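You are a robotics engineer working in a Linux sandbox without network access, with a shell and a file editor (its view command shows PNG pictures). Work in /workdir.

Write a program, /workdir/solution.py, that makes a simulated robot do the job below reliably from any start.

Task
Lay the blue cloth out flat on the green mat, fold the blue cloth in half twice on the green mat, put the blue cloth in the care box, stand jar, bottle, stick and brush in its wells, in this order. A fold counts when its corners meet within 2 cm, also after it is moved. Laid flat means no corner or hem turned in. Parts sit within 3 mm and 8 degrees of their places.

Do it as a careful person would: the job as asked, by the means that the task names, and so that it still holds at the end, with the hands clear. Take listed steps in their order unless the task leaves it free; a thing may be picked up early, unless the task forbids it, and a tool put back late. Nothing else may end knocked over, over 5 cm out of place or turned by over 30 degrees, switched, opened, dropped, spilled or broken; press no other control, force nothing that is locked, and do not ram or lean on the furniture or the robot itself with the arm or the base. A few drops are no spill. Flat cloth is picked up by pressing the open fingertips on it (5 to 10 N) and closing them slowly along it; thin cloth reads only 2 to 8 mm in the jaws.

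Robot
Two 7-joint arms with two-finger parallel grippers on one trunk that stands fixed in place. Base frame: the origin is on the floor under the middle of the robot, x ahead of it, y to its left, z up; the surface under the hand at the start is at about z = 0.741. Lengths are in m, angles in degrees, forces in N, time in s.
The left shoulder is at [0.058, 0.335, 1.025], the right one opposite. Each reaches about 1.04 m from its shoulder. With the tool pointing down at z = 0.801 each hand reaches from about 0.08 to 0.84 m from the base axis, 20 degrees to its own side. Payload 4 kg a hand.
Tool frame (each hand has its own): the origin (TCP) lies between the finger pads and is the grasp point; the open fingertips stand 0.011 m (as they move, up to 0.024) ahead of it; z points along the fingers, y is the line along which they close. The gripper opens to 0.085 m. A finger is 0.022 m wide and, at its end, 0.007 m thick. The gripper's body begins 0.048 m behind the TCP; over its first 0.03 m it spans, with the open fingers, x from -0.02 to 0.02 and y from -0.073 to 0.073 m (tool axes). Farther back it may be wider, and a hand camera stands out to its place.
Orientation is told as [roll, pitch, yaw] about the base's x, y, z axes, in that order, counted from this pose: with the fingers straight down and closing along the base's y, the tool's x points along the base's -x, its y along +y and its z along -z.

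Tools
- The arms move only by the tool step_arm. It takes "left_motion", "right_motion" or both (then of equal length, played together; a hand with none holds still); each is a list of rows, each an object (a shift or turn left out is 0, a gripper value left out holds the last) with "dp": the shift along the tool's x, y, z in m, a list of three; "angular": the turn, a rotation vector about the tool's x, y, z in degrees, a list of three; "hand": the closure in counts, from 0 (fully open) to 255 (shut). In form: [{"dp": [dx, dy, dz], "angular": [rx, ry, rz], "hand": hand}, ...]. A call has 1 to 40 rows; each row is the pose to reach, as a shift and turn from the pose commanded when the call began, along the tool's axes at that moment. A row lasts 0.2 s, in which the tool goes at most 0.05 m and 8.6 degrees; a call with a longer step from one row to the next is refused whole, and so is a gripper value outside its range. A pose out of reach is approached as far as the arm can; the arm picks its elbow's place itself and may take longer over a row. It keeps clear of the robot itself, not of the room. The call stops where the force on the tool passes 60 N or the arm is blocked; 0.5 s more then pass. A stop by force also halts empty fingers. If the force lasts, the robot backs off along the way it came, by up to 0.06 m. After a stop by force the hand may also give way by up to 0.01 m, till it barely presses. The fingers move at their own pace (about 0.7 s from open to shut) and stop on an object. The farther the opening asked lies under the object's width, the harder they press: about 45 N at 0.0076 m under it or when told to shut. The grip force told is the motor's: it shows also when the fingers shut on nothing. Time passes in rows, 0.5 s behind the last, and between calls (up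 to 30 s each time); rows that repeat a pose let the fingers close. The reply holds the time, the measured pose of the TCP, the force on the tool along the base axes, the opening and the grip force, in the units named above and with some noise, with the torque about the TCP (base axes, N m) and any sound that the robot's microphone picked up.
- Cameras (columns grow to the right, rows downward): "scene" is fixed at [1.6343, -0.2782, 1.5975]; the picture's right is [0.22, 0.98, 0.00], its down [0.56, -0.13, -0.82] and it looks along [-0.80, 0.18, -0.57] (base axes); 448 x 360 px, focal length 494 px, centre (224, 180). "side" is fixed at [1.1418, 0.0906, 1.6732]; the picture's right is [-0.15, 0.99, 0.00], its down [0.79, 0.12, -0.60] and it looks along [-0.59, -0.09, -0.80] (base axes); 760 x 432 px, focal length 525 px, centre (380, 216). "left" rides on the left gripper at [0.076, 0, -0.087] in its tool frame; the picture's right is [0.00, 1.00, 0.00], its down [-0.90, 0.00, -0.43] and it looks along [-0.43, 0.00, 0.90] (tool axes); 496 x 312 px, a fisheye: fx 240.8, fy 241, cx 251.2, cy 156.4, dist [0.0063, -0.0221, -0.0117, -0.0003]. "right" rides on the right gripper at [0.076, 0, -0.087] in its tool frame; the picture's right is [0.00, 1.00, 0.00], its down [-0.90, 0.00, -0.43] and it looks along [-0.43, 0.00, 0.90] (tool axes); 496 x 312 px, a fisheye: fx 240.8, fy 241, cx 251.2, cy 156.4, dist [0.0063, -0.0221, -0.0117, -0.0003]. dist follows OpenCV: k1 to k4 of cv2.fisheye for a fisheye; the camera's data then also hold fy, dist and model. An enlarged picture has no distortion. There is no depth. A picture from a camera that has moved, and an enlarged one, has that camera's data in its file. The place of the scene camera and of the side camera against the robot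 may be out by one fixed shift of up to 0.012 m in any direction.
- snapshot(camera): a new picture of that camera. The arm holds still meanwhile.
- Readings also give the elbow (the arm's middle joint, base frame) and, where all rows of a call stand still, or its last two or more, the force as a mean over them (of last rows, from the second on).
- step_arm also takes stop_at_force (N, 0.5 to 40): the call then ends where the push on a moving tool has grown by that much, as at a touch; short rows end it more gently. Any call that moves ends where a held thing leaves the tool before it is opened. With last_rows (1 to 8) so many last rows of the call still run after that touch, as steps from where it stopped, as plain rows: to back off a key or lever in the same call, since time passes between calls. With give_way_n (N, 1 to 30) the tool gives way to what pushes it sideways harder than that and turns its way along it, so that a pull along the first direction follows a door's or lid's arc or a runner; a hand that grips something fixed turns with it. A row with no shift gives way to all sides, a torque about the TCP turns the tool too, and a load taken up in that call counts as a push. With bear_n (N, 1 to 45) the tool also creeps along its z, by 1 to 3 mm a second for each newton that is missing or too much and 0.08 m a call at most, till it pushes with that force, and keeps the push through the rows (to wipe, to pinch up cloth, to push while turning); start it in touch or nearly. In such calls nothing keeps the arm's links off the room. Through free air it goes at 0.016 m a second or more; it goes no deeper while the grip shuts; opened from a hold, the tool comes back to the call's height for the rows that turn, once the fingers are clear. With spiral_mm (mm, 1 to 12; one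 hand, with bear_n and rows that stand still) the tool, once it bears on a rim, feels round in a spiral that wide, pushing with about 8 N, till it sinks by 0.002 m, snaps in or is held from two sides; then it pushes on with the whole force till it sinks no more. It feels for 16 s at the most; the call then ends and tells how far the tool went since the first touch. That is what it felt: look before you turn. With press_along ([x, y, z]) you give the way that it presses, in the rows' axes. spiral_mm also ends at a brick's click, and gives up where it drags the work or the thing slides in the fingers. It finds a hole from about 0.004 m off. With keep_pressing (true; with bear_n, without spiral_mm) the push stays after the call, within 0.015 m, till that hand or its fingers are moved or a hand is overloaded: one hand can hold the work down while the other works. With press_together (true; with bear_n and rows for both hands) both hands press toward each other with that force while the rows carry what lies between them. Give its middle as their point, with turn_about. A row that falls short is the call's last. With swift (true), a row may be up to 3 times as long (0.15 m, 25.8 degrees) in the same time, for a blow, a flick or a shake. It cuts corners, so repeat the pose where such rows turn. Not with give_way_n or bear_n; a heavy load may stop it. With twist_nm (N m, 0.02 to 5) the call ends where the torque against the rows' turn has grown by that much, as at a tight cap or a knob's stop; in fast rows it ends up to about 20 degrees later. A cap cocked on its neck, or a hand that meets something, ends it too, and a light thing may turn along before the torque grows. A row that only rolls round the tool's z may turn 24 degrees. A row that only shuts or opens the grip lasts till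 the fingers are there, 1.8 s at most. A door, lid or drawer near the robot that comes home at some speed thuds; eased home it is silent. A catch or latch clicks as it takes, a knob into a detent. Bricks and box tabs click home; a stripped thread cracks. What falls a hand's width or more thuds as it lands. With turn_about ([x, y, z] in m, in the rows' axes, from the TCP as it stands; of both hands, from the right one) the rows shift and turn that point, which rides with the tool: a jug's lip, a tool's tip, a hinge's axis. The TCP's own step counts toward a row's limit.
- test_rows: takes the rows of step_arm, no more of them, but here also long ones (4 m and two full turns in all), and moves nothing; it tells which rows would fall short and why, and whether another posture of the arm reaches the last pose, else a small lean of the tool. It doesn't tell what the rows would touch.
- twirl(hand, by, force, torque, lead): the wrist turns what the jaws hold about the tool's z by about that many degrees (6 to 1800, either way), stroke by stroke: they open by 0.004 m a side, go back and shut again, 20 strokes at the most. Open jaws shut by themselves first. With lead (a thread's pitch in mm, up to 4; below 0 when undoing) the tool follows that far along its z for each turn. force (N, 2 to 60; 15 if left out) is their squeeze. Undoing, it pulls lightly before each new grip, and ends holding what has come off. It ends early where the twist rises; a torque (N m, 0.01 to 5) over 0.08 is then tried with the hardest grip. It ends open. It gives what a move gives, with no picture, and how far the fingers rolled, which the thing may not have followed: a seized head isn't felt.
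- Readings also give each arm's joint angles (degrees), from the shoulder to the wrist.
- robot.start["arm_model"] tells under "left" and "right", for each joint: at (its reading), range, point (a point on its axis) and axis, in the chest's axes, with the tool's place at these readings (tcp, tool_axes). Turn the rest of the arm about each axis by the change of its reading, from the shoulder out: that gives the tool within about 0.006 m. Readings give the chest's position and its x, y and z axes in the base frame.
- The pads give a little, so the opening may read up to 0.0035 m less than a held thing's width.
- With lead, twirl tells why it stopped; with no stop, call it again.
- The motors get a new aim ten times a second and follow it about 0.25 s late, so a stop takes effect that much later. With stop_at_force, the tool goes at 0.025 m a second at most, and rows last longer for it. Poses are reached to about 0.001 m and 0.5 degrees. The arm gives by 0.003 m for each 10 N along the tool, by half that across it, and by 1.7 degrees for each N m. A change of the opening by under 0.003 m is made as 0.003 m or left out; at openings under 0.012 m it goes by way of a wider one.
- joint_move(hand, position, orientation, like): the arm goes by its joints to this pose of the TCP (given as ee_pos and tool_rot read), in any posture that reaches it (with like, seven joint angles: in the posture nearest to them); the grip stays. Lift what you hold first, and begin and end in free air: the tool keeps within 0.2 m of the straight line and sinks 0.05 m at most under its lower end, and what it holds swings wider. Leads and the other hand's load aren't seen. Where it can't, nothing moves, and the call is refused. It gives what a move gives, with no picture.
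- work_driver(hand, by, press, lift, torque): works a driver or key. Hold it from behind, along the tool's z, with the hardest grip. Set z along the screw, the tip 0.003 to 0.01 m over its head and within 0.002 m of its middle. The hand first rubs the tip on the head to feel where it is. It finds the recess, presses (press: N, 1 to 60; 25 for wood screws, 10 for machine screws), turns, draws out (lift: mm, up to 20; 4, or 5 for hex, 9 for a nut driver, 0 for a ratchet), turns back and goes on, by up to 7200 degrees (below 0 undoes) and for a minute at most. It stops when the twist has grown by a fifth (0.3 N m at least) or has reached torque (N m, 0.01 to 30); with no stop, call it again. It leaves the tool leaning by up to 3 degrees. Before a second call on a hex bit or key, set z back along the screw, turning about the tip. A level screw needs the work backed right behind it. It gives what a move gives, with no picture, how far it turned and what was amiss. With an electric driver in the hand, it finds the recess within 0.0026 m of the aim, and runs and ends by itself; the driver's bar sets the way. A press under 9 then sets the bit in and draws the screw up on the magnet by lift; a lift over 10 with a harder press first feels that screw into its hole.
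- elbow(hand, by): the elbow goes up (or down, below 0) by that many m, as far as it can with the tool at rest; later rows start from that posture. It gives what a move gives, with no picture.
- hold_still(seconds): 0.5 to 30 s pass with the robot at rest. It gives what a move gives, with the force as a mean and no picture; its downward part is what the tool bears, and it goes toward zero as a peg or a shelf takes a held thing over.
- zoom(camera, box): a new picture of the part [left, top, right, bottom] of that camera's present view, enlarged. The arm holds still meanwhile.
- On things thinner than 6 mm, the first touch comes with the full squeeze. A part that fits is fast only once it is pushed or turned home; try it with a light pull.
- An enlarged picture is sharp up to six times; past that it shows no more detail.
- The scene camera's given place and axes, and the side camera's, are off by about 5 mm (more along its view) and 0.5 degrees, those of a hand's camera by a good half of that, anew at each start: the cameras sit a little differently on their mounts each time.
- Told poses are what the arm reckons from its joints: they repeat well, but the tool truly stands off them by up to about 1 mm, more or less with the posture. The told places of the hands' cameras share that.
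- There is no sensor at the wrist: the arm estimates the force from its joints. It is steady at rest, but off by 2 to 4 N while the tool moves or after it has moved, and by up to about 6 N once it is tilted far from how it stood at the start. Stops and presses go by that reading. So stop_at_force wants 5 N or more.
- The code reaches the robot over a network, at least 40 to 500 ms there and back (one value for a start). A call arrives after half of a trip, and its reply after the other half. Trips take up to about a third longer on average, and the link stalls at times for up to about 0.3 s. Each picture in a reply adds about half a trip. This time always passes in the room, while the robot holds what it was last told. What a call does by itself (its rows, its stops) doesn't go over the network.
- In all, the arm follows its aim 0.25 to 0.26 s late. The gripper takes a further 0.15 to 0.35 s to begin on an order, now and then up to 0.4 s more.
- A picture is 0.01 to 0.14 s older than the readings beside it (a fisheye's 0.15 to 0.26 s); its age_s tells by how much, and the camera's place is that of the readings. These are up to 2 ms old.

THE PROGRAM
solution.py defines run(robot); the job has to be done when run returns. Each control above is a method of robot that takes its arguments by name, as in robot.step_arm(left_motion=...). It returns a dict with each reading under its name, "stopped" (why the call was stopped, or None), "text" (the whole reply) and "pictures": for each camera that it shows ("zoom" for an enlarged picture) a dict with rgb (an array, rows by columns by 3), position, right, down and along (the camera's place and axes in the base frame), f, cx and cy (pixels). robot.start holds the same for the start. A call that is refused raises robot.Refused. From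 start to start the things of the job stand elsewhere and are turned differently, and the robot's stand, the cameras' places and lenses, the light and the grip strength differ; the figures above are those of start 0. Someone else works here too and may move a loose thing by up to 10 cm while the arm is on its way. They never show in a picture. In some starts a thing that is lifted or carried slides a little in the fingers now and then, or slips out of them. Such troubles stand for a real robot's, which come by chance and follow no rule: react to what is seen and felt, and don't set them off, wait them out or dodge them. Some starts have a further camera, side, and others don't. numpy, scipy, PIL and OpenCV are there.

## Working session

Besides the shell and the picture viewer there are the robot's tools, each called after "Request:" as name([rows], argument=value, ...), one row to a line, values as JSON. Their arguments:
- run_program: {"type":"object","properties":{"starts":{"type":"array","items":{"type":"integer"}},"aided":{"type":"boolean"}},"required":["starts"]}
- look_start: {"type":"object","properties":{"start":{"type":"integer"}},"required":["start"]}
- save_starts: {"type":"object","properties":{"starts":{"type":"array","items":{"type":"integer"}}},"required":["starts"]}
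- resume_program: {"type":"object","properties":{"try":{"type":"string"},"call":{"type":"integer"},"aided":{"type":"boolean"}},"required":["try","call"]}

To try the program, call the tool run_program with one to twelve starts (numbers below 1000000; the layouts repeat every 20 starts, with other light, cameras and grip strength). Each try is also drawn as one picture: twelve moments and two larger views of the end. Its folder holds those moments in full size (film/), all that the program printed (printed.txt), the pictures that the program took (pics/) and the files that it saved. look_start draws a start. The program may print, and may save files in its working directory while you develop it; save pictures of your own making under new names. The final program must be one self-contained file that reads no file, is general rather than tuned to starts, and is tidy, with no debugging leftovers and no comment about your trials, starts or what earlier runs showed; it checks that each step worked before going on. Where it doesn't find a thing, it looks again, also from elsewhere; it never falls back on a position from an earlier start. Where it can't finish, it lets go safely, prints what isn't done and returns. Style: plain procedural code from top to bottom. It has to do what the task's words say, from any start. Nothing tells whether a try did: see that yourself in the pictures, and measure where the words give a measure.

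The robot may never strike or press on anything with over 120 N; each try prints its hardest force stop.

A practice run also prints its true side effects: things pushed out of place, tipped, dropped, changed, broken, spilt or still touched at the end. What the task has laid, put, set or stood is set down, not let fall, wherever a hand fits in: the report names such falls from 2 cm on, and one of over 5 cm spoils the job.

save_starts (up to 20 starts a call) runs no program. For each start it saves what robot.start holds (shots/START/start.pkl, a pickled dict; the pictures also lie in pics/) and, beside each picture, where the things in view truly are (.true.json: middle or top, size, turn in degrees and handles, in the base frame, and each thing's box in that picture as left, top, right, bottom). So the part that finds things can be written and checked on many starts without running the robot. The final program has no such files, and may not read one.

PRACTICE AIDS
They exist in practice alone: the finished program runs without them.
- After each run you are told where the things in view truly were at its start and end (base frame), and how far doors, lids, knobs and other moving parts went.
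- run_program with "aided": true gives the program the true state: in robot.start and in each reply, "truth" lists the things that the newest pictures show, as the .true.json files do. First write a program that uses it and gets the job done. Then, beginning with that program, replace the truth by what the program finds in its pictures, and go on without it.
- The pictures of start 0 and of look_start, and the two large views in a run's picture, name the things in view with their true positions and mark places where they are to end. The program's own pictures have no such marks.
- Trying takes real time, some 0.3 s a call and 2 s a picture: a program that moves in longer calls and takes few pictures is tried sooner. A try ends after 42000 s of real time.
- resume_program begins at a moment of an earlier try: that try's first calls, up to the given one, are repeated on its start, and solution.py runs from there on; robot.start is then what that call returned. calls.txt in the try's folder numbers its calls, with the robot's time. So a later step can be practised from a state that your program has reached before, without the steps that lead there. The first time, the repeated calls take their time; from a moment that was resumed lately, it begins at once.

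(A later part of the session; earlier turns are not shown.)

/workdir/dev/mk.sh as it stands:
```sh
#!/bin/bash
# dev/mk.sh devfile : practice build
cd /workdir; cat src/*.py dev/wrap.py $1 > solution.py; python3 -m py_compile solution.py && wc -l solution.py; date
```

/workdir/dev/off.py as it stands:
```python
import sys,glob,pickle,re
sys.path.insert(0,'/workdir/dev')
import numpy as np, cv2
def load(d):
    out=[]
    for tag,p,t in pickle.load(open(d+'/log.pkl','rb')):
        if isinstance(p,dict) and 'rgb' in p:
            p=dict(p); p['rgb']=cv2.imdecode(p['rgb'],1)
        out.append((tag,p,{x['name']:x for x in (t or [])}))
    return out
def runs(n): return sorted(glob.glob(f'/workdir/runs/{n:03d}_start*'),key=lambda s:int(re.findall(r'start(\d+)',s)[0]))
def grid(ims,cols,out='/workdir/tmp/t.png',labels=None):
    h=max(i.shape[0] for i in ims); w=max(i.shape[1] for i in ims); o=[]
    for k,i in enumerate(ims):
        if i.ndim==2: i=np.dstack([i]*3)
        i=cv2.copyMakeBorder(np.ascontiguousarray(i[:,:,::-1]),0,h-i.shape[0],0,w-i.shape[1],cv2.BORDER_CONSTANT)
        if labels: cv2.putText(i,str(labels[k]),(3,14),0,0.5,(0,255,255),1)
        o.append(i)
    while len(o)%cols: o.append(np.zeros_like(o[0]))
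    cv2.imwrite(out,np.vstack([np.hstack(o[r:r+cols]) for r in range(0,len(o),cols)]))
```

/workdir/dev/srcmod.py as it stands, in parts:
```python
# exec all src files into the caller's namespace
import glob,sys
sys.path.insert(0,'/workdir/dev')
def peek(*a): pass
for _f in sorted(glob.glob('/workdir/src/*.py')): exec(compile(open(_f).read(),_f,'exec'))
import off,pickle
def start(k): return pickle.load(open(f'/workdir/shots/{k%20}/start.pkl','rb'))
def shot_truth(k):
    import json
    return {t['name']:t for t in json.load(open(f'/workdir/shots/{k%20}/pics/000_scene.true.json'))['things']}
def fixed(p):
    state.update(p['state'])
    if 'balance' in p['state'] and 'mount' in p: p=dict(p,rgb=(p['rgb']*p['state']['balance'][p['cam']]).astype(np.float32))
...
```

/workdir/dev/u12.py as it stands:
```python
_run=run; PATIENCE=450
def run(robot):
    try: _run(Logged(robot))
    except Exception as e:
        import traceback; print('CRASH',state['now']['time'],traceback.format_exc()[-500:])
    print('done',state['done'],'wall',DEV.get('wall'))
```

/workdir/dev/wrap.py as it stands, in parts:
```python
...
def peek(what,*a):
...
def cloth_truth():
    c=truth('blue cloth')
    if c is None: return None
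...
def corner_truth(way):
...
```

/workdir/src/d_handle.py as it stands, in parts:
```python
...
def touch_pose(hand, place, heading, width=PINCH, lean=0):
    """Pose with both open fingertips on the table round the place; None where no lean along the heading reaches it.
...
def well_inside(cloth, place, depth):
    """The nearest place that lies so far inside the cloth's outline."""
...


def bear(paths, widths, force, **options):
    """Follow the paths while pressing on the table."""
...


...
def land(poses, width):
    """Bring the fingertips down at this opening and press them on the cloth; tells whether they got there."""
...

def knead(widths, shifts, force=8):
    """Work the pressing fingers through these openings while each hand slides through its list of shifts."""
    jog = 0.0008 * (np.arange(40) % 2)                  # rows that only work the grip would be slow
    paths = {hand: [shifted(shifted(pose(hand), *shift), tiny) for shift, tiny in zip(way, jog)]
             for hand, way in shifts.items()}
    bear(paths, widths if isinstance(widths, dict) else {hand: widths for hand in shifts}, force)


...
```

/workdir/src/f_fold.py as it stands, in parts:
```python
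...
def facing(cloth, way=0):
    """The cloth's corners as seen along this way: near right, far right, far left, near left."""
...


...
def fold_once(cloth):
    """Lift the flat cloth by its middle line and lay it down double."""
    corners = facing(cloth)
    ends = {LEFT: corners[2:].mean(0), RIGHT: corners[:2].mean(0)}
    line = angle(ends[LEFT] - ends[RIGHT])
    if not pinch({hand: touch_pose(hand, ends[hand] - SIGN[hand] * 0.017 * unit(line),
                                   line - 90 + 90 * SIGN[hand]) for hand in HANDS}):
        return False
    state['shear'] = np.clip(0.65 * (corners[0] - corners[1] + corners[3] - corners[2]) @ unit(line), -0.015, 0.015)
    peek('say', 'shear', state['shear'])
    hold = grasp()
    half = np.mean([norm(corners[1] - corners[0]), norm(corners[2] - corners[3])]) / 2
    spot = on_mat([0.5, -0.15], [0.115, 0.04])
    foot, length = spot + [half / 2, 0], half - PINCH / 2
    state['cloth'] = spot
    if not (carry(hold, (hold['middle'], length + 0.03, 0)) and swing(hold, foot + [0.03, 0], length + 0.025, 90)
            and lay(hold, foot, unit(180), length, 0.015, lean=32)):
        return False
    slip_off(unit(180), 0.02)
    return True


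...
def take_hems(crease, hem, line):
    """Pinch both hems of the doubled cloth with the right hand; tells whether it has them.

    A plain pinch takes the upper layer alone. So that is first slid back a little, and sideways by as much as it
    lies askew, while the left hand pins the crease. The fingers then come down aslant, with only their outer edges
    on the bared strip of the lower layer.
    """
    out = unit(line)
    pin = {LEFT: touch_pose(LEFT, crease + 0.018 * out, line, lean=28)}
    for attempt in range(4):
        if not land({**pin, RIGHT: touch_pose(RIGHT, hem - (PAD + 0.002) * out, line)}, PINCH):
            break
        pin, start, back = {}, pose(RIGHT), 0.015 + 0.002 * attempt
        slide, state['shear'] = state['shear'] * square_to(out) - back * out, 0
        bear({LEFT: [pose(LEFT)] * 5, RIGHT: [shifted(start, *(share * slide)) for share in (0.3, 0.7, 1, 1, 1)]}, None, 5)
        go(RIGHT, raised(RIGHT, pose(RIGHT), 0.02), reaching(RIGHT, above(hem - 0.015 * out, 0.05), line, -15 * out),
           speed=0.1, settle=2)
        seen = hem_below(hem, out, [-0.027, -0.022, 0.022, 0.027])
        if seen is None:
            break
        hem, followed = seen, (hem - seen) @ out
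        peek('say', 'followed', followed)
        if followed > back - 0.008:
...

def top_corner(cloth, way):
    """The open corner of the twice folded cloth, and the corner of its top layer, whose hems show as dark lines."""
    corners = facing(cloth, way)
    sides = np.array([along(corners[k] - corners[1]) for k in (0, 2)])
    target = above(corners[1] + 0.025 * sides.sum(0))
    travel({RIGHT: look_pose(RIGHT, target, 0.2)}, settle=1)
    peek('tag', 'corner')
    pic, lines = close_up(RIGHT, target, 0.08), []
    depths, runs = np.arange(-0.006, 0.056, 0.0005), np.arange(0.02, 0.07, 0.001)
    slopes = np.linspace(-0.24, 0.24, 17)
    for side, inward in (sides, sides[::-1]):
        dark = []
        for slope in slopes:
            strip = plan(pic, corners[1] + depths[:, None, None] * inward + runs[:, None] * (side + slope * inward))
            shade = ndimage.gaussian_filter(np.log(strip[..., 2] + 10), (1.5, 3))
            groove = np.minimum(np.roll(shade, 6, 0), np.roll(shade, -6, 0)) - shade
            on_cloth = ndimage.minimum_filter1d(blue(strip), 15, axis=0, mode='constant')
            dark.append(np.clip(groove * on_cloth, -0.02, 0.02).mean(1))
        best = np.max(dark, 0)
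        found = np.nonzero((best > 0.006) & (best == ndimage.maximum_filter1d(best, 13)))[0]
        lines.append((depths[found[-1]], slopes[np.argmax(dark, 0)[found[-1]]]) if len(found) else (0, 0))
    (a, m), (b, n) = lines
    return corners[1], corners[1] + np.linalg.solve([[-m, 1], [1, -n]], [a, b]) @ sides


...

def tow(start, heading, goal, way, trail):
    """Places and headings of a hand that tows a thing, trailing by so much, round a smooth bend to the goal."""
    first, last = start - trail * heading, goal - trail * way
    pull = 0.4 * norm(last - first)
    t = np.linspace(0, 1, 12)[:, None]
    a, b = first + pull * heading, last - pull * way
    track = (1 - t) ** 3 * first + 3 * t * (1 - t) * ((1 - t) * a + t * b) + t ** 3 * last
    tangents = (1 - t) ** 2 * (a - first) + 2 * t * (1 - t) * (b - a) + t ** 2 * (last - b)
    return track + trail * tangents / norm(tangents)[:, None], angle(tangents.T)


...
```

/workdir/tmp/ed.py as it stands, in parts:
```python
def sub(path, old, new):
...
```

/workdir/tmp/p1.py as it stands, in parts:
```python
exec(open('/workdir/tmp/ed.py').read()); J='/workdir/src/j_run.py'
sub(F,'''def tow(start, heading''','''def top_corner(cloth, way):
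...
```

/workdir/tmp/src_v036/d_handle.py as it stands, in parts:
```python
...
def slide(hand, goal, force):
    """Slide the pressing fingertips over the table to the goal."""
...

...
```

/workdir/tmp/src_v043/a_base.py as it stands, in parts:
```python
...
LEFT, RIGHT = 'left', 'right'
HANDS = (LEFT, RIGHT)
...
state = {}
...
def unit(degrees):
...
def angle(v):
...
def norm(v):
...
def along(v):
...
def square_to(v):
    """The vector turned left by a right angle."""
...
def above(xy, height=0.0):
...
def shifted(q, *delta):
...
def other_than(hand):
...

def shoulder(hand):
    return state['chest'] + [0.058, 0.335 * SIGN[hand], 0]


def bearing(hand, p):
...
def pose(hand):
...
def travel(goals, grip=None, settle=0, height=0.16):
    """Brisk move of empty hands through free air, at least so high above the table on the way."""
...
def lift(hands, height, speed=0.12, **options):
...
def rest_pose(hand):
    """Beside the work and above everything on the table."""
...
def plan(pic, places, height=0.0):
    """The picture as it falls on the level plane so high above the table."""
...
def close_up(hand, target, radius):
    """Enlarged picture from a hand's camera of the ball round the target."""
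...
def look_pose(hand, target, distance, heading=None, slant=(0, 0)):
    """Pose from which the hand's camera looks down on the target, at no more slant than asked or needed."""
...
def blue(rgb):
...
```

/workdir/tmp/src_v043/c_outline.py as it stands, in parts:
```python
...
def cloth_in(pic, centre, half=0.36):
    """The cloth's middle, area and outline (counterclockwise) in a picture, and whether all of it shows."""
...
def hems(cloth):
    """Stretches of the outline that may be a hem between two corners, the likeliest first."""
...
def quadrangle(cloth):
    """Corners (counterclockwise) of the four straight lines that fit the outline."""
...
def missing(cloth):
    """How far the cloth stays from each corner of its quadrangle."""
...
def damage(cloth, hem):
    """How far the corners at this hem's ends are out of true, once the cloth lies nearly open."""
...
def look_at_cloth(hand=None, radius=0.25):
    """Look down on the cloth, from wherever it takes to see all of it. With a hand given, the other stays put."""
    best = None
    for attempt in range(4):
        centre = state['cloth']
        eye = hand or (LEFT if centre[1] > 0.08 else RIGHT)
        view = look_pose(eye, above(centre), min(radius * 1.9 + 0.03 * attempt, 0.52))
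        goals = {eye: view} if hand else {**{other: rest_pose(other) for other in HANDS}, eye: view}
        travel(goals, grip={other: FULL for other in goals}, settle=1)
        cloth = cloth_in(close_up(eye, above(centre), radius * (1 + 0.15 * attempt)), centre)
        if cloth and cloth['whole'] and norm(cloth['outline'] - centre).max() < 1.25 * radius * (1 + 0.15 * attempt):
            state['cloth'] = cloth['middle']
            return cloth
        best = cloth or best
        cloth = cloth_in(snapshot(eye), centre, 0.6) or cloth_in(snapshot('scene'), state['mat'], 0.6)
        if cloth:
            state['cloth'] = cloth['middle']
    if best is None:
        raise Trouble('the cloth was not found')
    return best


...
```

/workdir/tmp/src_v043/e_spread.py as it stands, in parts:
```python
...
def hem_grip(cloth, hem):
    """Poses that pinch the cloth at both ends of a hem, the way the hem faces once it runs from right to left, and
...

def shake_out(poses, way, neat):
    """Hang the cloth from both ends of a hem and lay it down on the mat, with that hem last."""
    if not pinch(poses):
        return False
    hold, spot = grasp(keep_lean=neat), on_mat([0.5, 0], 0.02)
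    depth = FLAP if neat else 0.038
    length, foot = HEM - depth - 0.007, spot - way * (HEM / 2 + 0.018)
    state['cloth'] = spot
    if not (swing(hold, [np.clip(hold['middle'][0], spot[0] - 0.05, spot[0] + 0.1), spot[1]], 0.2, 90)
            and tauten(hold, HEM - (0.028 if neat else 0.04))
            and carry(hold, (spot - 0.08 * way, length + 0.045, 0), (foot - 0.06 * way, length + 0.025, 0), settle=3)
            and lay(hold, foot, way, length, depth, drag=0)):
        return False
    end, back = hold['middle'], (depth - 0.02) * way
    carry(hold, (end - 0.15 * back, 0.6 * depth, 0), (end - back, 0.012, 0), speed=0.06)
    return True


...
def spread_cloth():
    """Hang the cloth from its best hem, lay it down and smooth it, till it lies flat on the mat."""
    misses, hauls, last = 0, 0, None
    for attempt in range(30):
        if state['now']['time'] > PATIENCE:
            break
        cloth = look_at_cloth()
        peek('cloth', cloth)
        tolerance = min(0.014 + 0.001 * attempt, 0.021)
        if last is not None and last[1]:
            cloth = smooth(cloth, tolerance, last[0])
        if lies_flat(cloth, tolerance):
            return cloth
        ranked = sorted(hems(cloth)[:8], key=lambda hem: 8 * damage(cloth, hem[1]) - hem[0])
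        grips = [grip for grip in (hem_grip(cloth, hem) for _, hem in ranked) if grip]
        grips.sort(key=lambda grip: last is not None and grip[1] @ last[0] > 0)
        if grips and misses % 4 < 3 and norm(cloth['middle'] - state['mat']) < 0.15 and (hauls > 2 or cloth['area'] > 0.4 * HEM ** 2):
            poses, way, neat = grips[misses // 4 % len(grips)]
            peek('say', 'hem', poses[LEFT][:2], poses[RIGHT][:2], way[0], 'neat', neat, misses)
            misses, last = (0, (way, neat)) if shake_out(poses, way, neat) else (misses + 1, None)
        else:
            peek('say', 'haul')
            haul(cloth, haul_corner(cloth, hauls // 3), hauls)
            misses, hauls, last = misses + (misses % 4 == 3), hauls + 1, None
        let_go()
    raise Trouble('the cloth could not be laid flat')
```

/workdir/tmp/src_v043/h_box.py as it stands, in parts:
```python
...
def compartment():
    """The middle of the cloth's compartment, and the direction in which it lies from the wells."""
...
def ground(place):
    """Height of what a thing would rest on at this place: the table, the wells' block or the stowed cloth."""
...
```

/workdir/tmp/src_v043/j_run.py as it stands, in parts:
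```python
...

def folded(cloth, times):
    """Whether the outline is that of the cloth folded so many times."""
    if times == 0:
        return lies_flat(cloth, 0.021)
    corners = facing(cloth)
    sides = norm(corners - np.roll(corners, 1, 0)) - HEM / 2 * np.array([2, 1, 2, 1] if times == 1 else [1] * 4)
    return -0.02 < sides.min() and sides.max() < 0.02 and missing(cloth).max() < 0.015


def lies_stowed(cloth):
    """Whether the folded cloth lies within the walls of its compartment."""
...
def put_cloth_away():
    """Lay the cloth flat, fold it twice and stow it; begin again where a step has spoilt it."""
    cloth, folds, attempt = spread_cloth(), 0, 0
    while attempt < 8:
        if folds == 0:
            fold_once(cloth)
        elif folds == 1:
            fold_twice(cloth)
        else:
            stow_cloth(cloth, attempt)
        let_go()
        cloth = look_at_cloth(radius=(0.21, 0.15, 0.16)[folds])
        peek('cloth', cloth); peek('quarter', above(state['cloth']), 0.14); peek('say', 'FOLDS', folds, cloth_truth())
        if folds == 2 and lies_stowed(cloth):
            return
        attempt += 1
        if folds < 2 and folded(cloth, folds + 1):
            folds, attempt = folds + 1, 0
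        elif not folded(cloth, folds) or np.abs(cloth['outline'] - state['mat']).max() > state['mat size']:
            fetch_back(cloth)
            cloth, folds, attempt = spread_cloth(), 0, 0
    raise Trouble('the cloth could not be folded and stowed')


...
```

```bash
cd /workdir && cat > tmp/p2.py <<'E'
exec(open('/workdir/tmp/ed.py').read()); J='/workdir/src/j_run.py'
s=open(F).read()
a=s.index('def top_corner'); b=s.index('def tow(start')
s=s[:a]+'''def inner_hem(pic, corner, side, inward):
    """Distance and slope, against one side of a corner, of the innermost hem that shows as a dark line."""
    depths, runs = np.arange(-0.006, 0.056, 0.0005), np.arange(0.02, 0.07, 0.001)
    slopes, dark = np.linspace(-0.24, 0.24, 17), []
    for slope in slopes:
        strip = plan(pic, corner + depths[:, None, None] * inward + runs[:, None] * (side + slope * inward))
        shade = ndimage.gaussian_filter(np.log(strip[..., 2] + 10), (1.5, 3))
        groove = np.minimum(np.roll(shade, 6, 0), np.roll(shade, -6, 0)) - shade
        on_cloth = ndimage.minimum_filter1d(blue(strip), 15, axis=0, mode='constant')
        dark.append(np.clip(groove * on_cloth, -0.02, 0.02).mean(1))
    best = np.max(dark, 0)
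    found = np.nonzero((best > 0.006 + 0.1 * depths) & (best == ndimage.maximum_filter1d(best, 13)))[0]
    return (depths[found[-1]], slopes[np.argmax(dark, 0)[found[-1]]]) if len(found) else (0, 0)


def top_corner(corners, k):
    """Look at an open corner of the folded cloth; gives the top layer's corner and the way from it to the lower ones."""
    sides = np.array([along(corners[j] - corners[k]) for j in (k - 1, k + 1)])
    target = above(corners[k] + 0.025 * sides.sum(0))
    hand = nearer_hand(target)
    travel({hand: look_pose(hand, target, 0.2), other_than(hand): rest_pose(other_than(hand))}, settle=1)
    peek('tag', 'corner')
    pic = close_up(hand, target, 0.08)
    (a, m), (b, n) = inner_hem(pic, corners[k], *sides), inner_hem(pic, corners[k], *sides[::-1])
    gap = -np.linalg.solve([[-m, 1], [1, -n]], [a, b]) @ sides
    return corners[k] - gap, gap


def square_up(cloth, times, way):
    """Slide the top layer till its corners lie on the others; gives the cloth then and how far they are off."""
    for attempt in range(4):
        corners = facing(cloth, way)
        top, gap = max((top_corner(corners, k) for k in ((1, 2) if times == 1 else (1,))), key=lambda seen: norm(seen[1]))
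        peek('say', 'top', gap, cloth_truth(), corner_truth(way))
        if norm(gap) < 0.014 + 0.002 * attempt or attempt == 3:
            break
        place = well_inside(cloth, top + 0.032 * along(cloth['middle'] - top), 0.02)
        hand = nearer_hand(place)
        travel({other_than(hand): rest_pose(other_than(hand))})
        if not slide(hand, place, gap - 0.004 * along(gap), 0.02, 4):
            break
        cloth = look_at_cloth(radius=0.21 if times == 1 else 0.16)
    return cloth, norm(gap)


'''+s[b:]
open(F,'w').write(s)
sub(F,'''    state['shear'] = np.clip(0.65 * (corners[0] - corners[1] + corners[3] - corners[2]) @ unit(line), -0.015, 0.015)
    peek('say', 'shear', state['shear'])
''','')
sub(F,'''    A plain pinch takes the upper layer alone. So that is first slid back a little, and sideways by as much as it
    lies askew, while the left hand pins the crease. The fingers then come down aslant, with only their outer edges
    on the bared strip of the lower layer.
''','''    A plain pinch takes the upper layer alone. So that is first slid back a little, while the left hand pins the
    crease. The fingers then come down aslant, with only their outer edges on the bared strip of the lower layer.
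''')
sub(F,'''0.015 + 0.002 * attempt
        slide, state['shear'] = state['shear'] * square_to(out) - back * out, 0
        bear({LEFT: [pose(LEFT)] * 5, RIGHT: [shifted(start, *(share * slide)) for share in (0.3, 0.7, 1, 1, 1)]}, None, 5)''','''0.0135 + 0.002 * attempt
        bear({LEFT: [pose(LEFT)] * 5, RIGHT: [shifted(start, *(-share * back * out)) for share in (0.3, 0.7, 1, 1, 1)]},
             None, 5)''')
sub(A,'''def shoulder(hand):''','''def nearer_hand(place):
    return LEFT if place[1] > 0.08 else RIGHT


def shoulder(hand):''')
sub(C,"eye = hand or (LEFT if centre[1] > 0.08 else RIGHT)","eye = hand or nearer_hand(centre)")
sub(D,'''def knead(widths''','''def slide(hand, place, shift, width, force):
    """Press the fingertips on the cloth and slide them by so much; tells whether they got there."""
    q = touch_pose(hand, place, bearing(hand, place), width)
    if q is None or not land({hand: shifted(q, 0, 0, ground(place))}, width):
        return False
    shares = np.r_[np.linspace(0, 1, int(norm(shift) / 0.008) + 4)[1:], 1, 1]
    bear({hand: [shifted(pose(hand), *(share * shift)) for share in shares]}, None, force)
    lift([hand], 0.06)
    return True


def knead(widths''')
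sub(E,'''def shake_out(''','''def tug(cloth, hem):
    """Where much is turned under close behind one end of the hem, drag that end outward; tells whether it did."""
    corners, outward = quadrangle(cloth), -square_to(along(hem[-1] - hem[0]))
    k = np.argmin(norm(corners - hem[0]))
    behind = norm(corners[[k - 1, k - 2]] - corners[[k, k - 3]])
    if behind.min() > 0.165 or np.ptp(behind) < 0.05:
        return False
    place = well_inside(cloth, hem[-np.argmin(behind)], 0.022)
    hand = LEFT if place[1] > cloth['middle'][1] else RIGHT
    travel({other_than(hand): rest_pose(other_than(hand))})
    peek('say', 'tug', behind)
    return slide(hand, place, 0.06 * outward, 0.015, 6)


def shake_out(''')
sub(E,"    misses, hauls, last = 0, 0, None\n","    misses, hauls, tugs, last = 0, 0, 0, None\n")
sub(E,'''        grips = [grip for grip in (hem_grip(cloth, hem) for _, hem in ranked) if grip]
''','''        grips = [(*grip, hem) for _, hem in ranked for grip in [hem_grip(cloth, hem)] if grip]
''')
sub(E,'''            poses, way, neat = grips[misses // 4 % len(grips)]
''','''            poses, way, neat, hem = grips[misses // 4 % len(grips)]
            if tugs < hauls and last is None and tug(cloth, hem):
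                tugs = hauls
                continue
''')
sub(J,'''def folded(cloth, times):''','''def folded(cloth, times, tolerance=0.02):''')
sub(J,"return -0.02 < sides.min() and sides.max() < 0.02 and missing(cloth).max() < 0.015","return np.abs(sides).max() < tolerance and missing(cloth).max() < tolerance - 0.004")
sub(J,'''        if folds == 2 and lies_stowed(cloth):
            return
        attempt += 1
        if folds < 2 and folded(cloth, folds + 1):
            folds, attempt = folds + 1, 0
        elif not folded(cloth, folds) or''','''        times, gap, attempt = min(folds + 1, 2), 0, attempt + 1
        if folded(cloth, times, 0.04):
            boxed = ground(cloth['middle']) > 0
            cloth, gap = square_up(cloth, times, 0 if times == 1 else angle(compartment()[1]) + 90 if boxed else 45)
        if folds == 2 and gap < 0.022 and lies_stowed(cloth):
            return
        if folds < 2 and gap < 0.022 and folded(cloth, times):
            folds, attempt = times, 0
        elif gap >= 0.022 or not folded(cloth, folds) or''')
E
python3 tmp/p2.py && sed -n '/^def put_cloth_away/,/^def withdraw/p' src/j_run.py && cat dev/fake.py | head -70
```

```text
def put_cloth_away():
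    """Lay the cloth flat, fold it twice and stow it; begin again where a step has spoilt it."""
    cloth, folds, attempt = spread_cloth(), 0, 0
    while attempt < 8:
        if folds == 0:
            fold_once(cloth)
        elif folds == 1:
            fold_twice(cloth)
        else:
            stow_cloth(cloth, attempt)
        let_go()
        cloth = look_at_cloth(radius=(0.21, 0.15, 0.16)[folds])
        peek('cloth', cloth); peek('quarter', above(state['cloth']), 0.14); peek('say', 'FOLDS', folds, cloth_truth())
        times, gap, attempt = min(folds + 1, 2), 0, attempt + 1
        if folded(cloth, times, 0.04):
            boxed = ground(cloth['middle']) > 0
            cloth, gap = square_up(cloth, times, 0 if times == 1 else angle(compartment()[1]) + 90 if boxed else 45)
        if folds == 2 and gap < 0.022 and lies_stowed(cloth):
            return
        if folds < 2 and gap < 0.022 and folded(cloth, times):
            folds, attempt = times, 0
        elif gap >= 0.022 or not folded(cloth, folds) or np.abs(cloth['outline'] - state['mat']).max() > state['mat size']:
            fetch_back(cloth)
            cloth, folds, attempt = spread_cloth(), 0, 0
    raise Trouble('the cloth could not be folded and stowed')


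def withdraw():
# kinematic stand-in: python3 dev/fake.py [layout] ; runs solution.py against a drawn table
import sys,pickle,json,os,numpy as np,cv2
from scipy.spatial.transform import Rotation as Rot
sys.path.insert(0,'/workdir'); os.chdir('/workdir/tmp')
import solution as S
K=int(sys.argv[1]) if len(sys.argv)>1 else 0
st=pickle.load(open(f'/workdir/shots/{K}/start.pkl','rb')); T={t['name']:t for t in json.load(open(f'/workdir/shots/{K}/pics/000_scene.true.json'))['things']}
mat=np.array(T['green mat']['top'][:2]); D=np.diag([-1.,1,-1])
def rect(c,a,b,deg=0):
    e=S.unit(deg); n=S.square_to(e); return np.array([c+e*a*i+n*b*j for i,j in((-1,-1),(1,-1),(1,1),(-1,1))])
class Fake:
    class Refused(Exception): pass
    def __init__(s):
        s.start=dict(st,truth=list(T.values())); s.t=0
        s.p={h:np.array(st[h+'_ee_pos']) for h in S.HANDS}; s.R={h:Rot.from_euler('xyz',st[h+'_tool_rot'],degrees=True).as_matrix()@D for h in S.HANDS}
        s.head={h:180*round((S.angle(s.p[h][:2]-[.058,.335*S.SIGN[h]])-S.SIGN[h]*(8+st[h+'_joint angles'][6]))/180) for h in S.HANDS}; s.w={h:0.085 for h in S.HANDS}; s.n=0; s.has={}; s.items={n:np.r_[T[v]['centre'][:2],0.741] for n,v in S.NAMES.items()}
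        c=np.array(T['blue cloth']['own_corners'])[:,:2]; s.poly=np.array([c[3],c[3]+[0.08,-0.03],c[3]+[0.16,-0.01],c[2],c[0]+[0.03,0.04],c[0],c[1]])
    def reply(s,stopped=None):
        r={'time':round(s.t,1),'stopped':stopped,'text':'','truth':list(T.values())}
        for h in S.HANDS:
            r[h+'_ee_pos']=s.p[h].tolist(); r[h+'_tool_rot']=Rot.from_matrix(s.R[h]@D).as_euler('xyz',degrees=True).tolist(); r[h+'_grip_width']=s.w[h]; r[h+'_grip_force']=30.; r[h+'_contact_force']=[0,0,0]; r[h+'_torque']=[0,0,0]; r[h+'_elbow']=((S.shoulder(h)+s.p[h]-0.31*s.R[h][:,2])/2+[0,0,0.3]).tolist() if 'chest' in S.state else [0,0,0]
            r[h+'_joint angles']=[0]*6+[S.SIGN[h]*(S.bearing(h,s.p[h])-s.head[h])-8]
        return r
    def step_arm(s,**kw):
        s.n+=1; k=3 if kw.get('swift') else 1; ns=set(); who=[]; fr=sys._getframe(1)
        while fr: who.append(fr.f_code.co_name); fr=fr.f_back
        for h in S.HANDS:
            rows=kw.get(h+'_motion')
            if not rows: continue
            json.dumps(rows); ns.add(len(rows)); p0,R0=s.p[h],s.R[h]; warn=None
            for i,row in enumerate(rows):
                p=p0+R0@row.get('dp',[0,0,0]); R=R0@Rot.from_rotvec(row.get('angular',[0,0,0]),degrees=True).as_matrix()
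                d=np.linalg.norm(p-s.p[h]); a=np.degrees(Rot.from_matrix(s.R[h].T@R).magnitude())
                if d>0.05*k or a>8.6*k: raise Fake.Refused(f'row {i} {d} {a} {who[:6]}')
                pp=s.p[h]; s.p[h],s.R[h]=p,R; z=R[:,2]; lean=S.along(z[:2])*np.degrees(np.arctan2(np.hypot(*z[:2]),-z[2]))
                s.head[h]+=S.wrap(S.angle(S.tilt(lean).T@R[:,0])-s.head[h]); w=np.linalg.norm(p-0.31*z-S.shoulder(h))
                if not 0.295<w<0.72: warn=f'stretch {w:.3f}'
                if abs(s.head[h]-S.bearing(h,p))>166: warn=f'heading {s.head[h]:.0f}'
                if s.has.get(h): s.items[s.has[h]]=s.items[s.has[h]]+p-pp
                if 'hand' in row:
                    want=0.085*(1-row['hand']/255); lim=s.held(h,who); s.w[h]=max(want,lim); s.has[h]=s.near if want<lim else None
            if warn: print('  fake:',h,warn,[n for n in who[1:9] if n not in('f','call','step','move')])
        assert len(ns)==1 and max(ns)<=40; s.t+=0.2*max(ns)+0.6
        c=S.on_mat([0.58,0],0.02)
        if 'haul' in who and 'bear' in who: s.poly=S.on_mat([0.5,0],0.02)+np.array([[-0.15,-0.15],[0.17,-0.14],[0.15,0.17],[-0.1,0.15],[-0.13,0.05]])
        if 'spread_fingers' in who and 'lift' in who: s.poly=rect(c,0.158,0.158,2)
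        if 'lay' in who or 'stow_cloth' in who:
            if 'fold_once' in who: s.poly=rect(S.on_mat([0.5,-0.15],[0.115,0.04]),0.078,0.157,1)
            elif 'fold_twice' in who: s.poly=rect(S.on_mat([0.6,0],[0.045,0.04]),0.08,0.08,45)
            elif 'stow_cloth' in who: s.poly=rect(mat+[0.005,-0.345],0.08,0.08,0)
            else: s.poly=rect(c,0.158,0.158,2); s.poly[K%4]+=(c-s.poly[K%4])*np.array([0.18,0.02])
        return s.reply()
    def held(s,h,who):
        tip=s.p[h]+0.012*s.R[h][:,2]
        for n,I in s.items.items():
            if s.has.get(h)==n or (np.linalg.norm(tip[:2]-I[:2])<0.012 and I[2]<tip[2]<I[2]+0.06): s.near=n; return S.width_of(n)
        s.near=None
        return 0.003 if tip[2]<0.78 or s.w[h]<0.004 else 0
    def elbow(s,hand,by): s.t+=1.5; return s.reply()
    def joint_move(s,hand,position,orientation,like): s.p[hand]=np.array(position); s.R[hand]=Rot.from_euler('xyz',orientation,degrees=True).as_matrix()@D; s.head[hand]=0; return s.reply()
    def hold_still(s,seconds): s.t+=seconds; return s.reply()
    def cam(s,c):
        p=dict(st['pictures'][c])
        if c in S.HANDS: R=s.R[c]; p.update(position=s.p[c]+R@S.CAMERA,right=R@[0,1,0],down=R@[-0.902,0,-0.431],along=R@[-0.431,0,0.902])
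        return p
    def rays(s,p,u,v):
        x=(u-p['cx'])/p['f']; y=(v-p['cy'])/p['f']; z=np.ones_like(x)
        if p.get('model')=='fisheye':
            r=np.hypot(x,y)+1e-9; th=r
            for _ in range(5): th=r/np.polyval([*p['dist'][::-1],1],np.minimum(th,1.2)**2)
```

```bash
cd /workdir && cat > tmp/w16.py <<'E'
import sys,re; sys.path.insert(0,'/workdir/dev')
from srcmod import *
def travel(*a,**k): pass
def rest_pose(h): return None
def slide(*a): print('   slide',a); return True
for n in (39,43):
  for d in off.runs(n):
    tag,p,T=[x for x in off.load(d) if 'look_at_cloth' in x[0] and x[1].get('model')!='fisheye' and x[1]['cam'] in HANDS and x[2].get('blue cloth',{}).get('lies_open',0)>0.5][0]
    p=fixed(p); cloth=cloth_in(p,state['cloth'])
    ranked = sorted(hems(cloth)[:8], key=lambda hem: 8 * damage(cloth, hem[1]) - hem[0])
    grips = [(*grip, hem) for _, hem in ranked for grip in [hem_grip(cloth, hem)] if grip]
    K=quadrangle(cloth); print(d[-11:],T['blue cloth']['lies_open'],np.round(norm(K-np.roll(K,1,0))*1000),grips[0][1][0],tug(cloth,grips[0][3]))
E
python3 tmp/w16.py; bash dev/mk.sh dev/u12.py; python3 dev/fake.py 4 2>&1 | tail -8
```

```text
039_start40 0.89 [325. 317. 250. 324.] 1.0 False
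039_start41 0.84 [321. 315. 220. 324.] 1.0 False
039_start42 0.79 [273. 315. 223. 313.] 1.0 False
039_start43 0.79 [283. 314. 223. 315.] 1.0 False
039_start45 0.79 [276. 314. 229. 312.] 1.0 False
039_start48 0.79 [279. 313. 233. 307.] 1.0 False
039_start50 0.77 [262. 316. 233. 308.] 1.0 False
1889 solution.py
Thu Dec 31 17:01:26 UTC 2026
done ['jar', 'bottle', 'stick', 'brush'] wall (0.224, 309.3)
calls 171 time 336Traceback (most recent call last):
  File "/workdir/tmp/w16.py", line 12, in <module>
    K=quadrangle(cloth); print(d[-11:],T['blue cloth']['lies_open'],np.round(norm(K-np.roll(K,1,0))*1000),grips[0][1][0],tug(cloth,grips[0][3]))
                                                                                                                         ~~~^^^^^^^^^^^^^^^^^^^
  File "/workdir/src/e_spread.py", line 72, in tug
    travel({other_than(hand): rest_pose(other_than(hand))})
                              ~~~~~~~~~^^^^^^^^^^^^^^^^^^
  File "/workdir/src/a_base.py", line 277, in rest_pose
    return reaching(RIGHT, above([0.48, state['mat'][1] - 0.38], 0.26), np.clip(pose(RIGHT)[3], -90, 0))
                                                                                ~~~~^^^^^^^
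  File "/workdir/src/a_base.py", line 159, in pose
    tcp, axes = tool(hand)
                ~~~~^^^^^^
  File "/workdir/src/a_base.py", line 154, in tool
    axes = Rotation.from_euler('xyz', reading(hand, 'tool_rot'), degrees=True).as_matrix() @ DOWN
                                      ~~~~~~~^^^^^^^^^^^^^^^^^^
  File "/workdir/src/a_base.py", line 150, in reading
    return state['now'][f'{hand}_{name}']
           ~~~~~^^^^^^^
KeyError: 'now'
```

```bash
cd /workdir && sed -i 's/^def travel.*/import srcmod; srcmod.travel=lambda *a,**k:None; srcmod.rest_pose=lambda h:None; srcmod.slide=lambda *a:print("   slide",a) or True/; /^def rest_pose/d; /^def slide/d' tmp/w16.py && python3 tmp/w16.py
```

```text
039_start40 0.89 [325. 317. 250. 324.] 1.0 False
039_start41 0.84 [321. 315. 220. 324.] 1.0 False
039_start42 0.79 [273. 315. 223. 313.] 1.0 False
039_start43 0.79 [283. 314. 223. 315.] 1.0 False
039_start45 0.79 [276. 314. 229. 312.] 1.0 False
039_start48 0.79 [279. 313. 233. 307.] 1.0 False
039_start50 0.77 [262. 316. 233. 308.] 1.0 False
   slide ('left', array([0.66236257, 0.03077701]), array([0.05819844, 0.0145925 ]), 0.015, 6)
039_start54 0.64 [288. 317. 138. 312.] 1.0 True
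043_start44 0.79 [275. 317. 231. 309.] 1.0 False
043_start46 0.77 [292. 315. 200. 312.] 1.0 False
043_start47 0.8 [280. 314. 225. 316.] 1.0 False
043_start49 0.79 [324. 311. 172. 339.] 1.0 False
043_start51 0.79 [270. 312. 234. 310.] 1.0 False
   slide ('left', array([0.61317312, 0.10522002]), array([0.05860101, 0.01288106]), 0.015, 6)
043_start52 0.64 [282. 314. 138. 315.] 1.0 True
   slide ('left', array([0.6231993 , 0.11049053]), array([0.05890859, 0.01139204]), 0.015, 6)
043_start53 0.64 [277. 319. 149. 303.] 1.0 True
043_start55 0.77 [308. 317. 167. 337.] 1.0 False
   slide ('left', array([0.52282239, 0.06493246]), array([0.05911138, 0.01028809]), 0.015, 6)
043_start56 0.57 [276. 325. 117. 309.] 1.0 True
043_start57 0.74 [286. 323. 210. 291.] 1.0 False
043_start58 0.8 [310. 315. 198. 331.] 1.0 False
   slide ('left', array([0.6812374 , 0.15009257]), array([0.05753458, 0.01702271]), 0.015, 6)
043_start59 0.66 [331. 330. 132. 322.] 1.0 True
```

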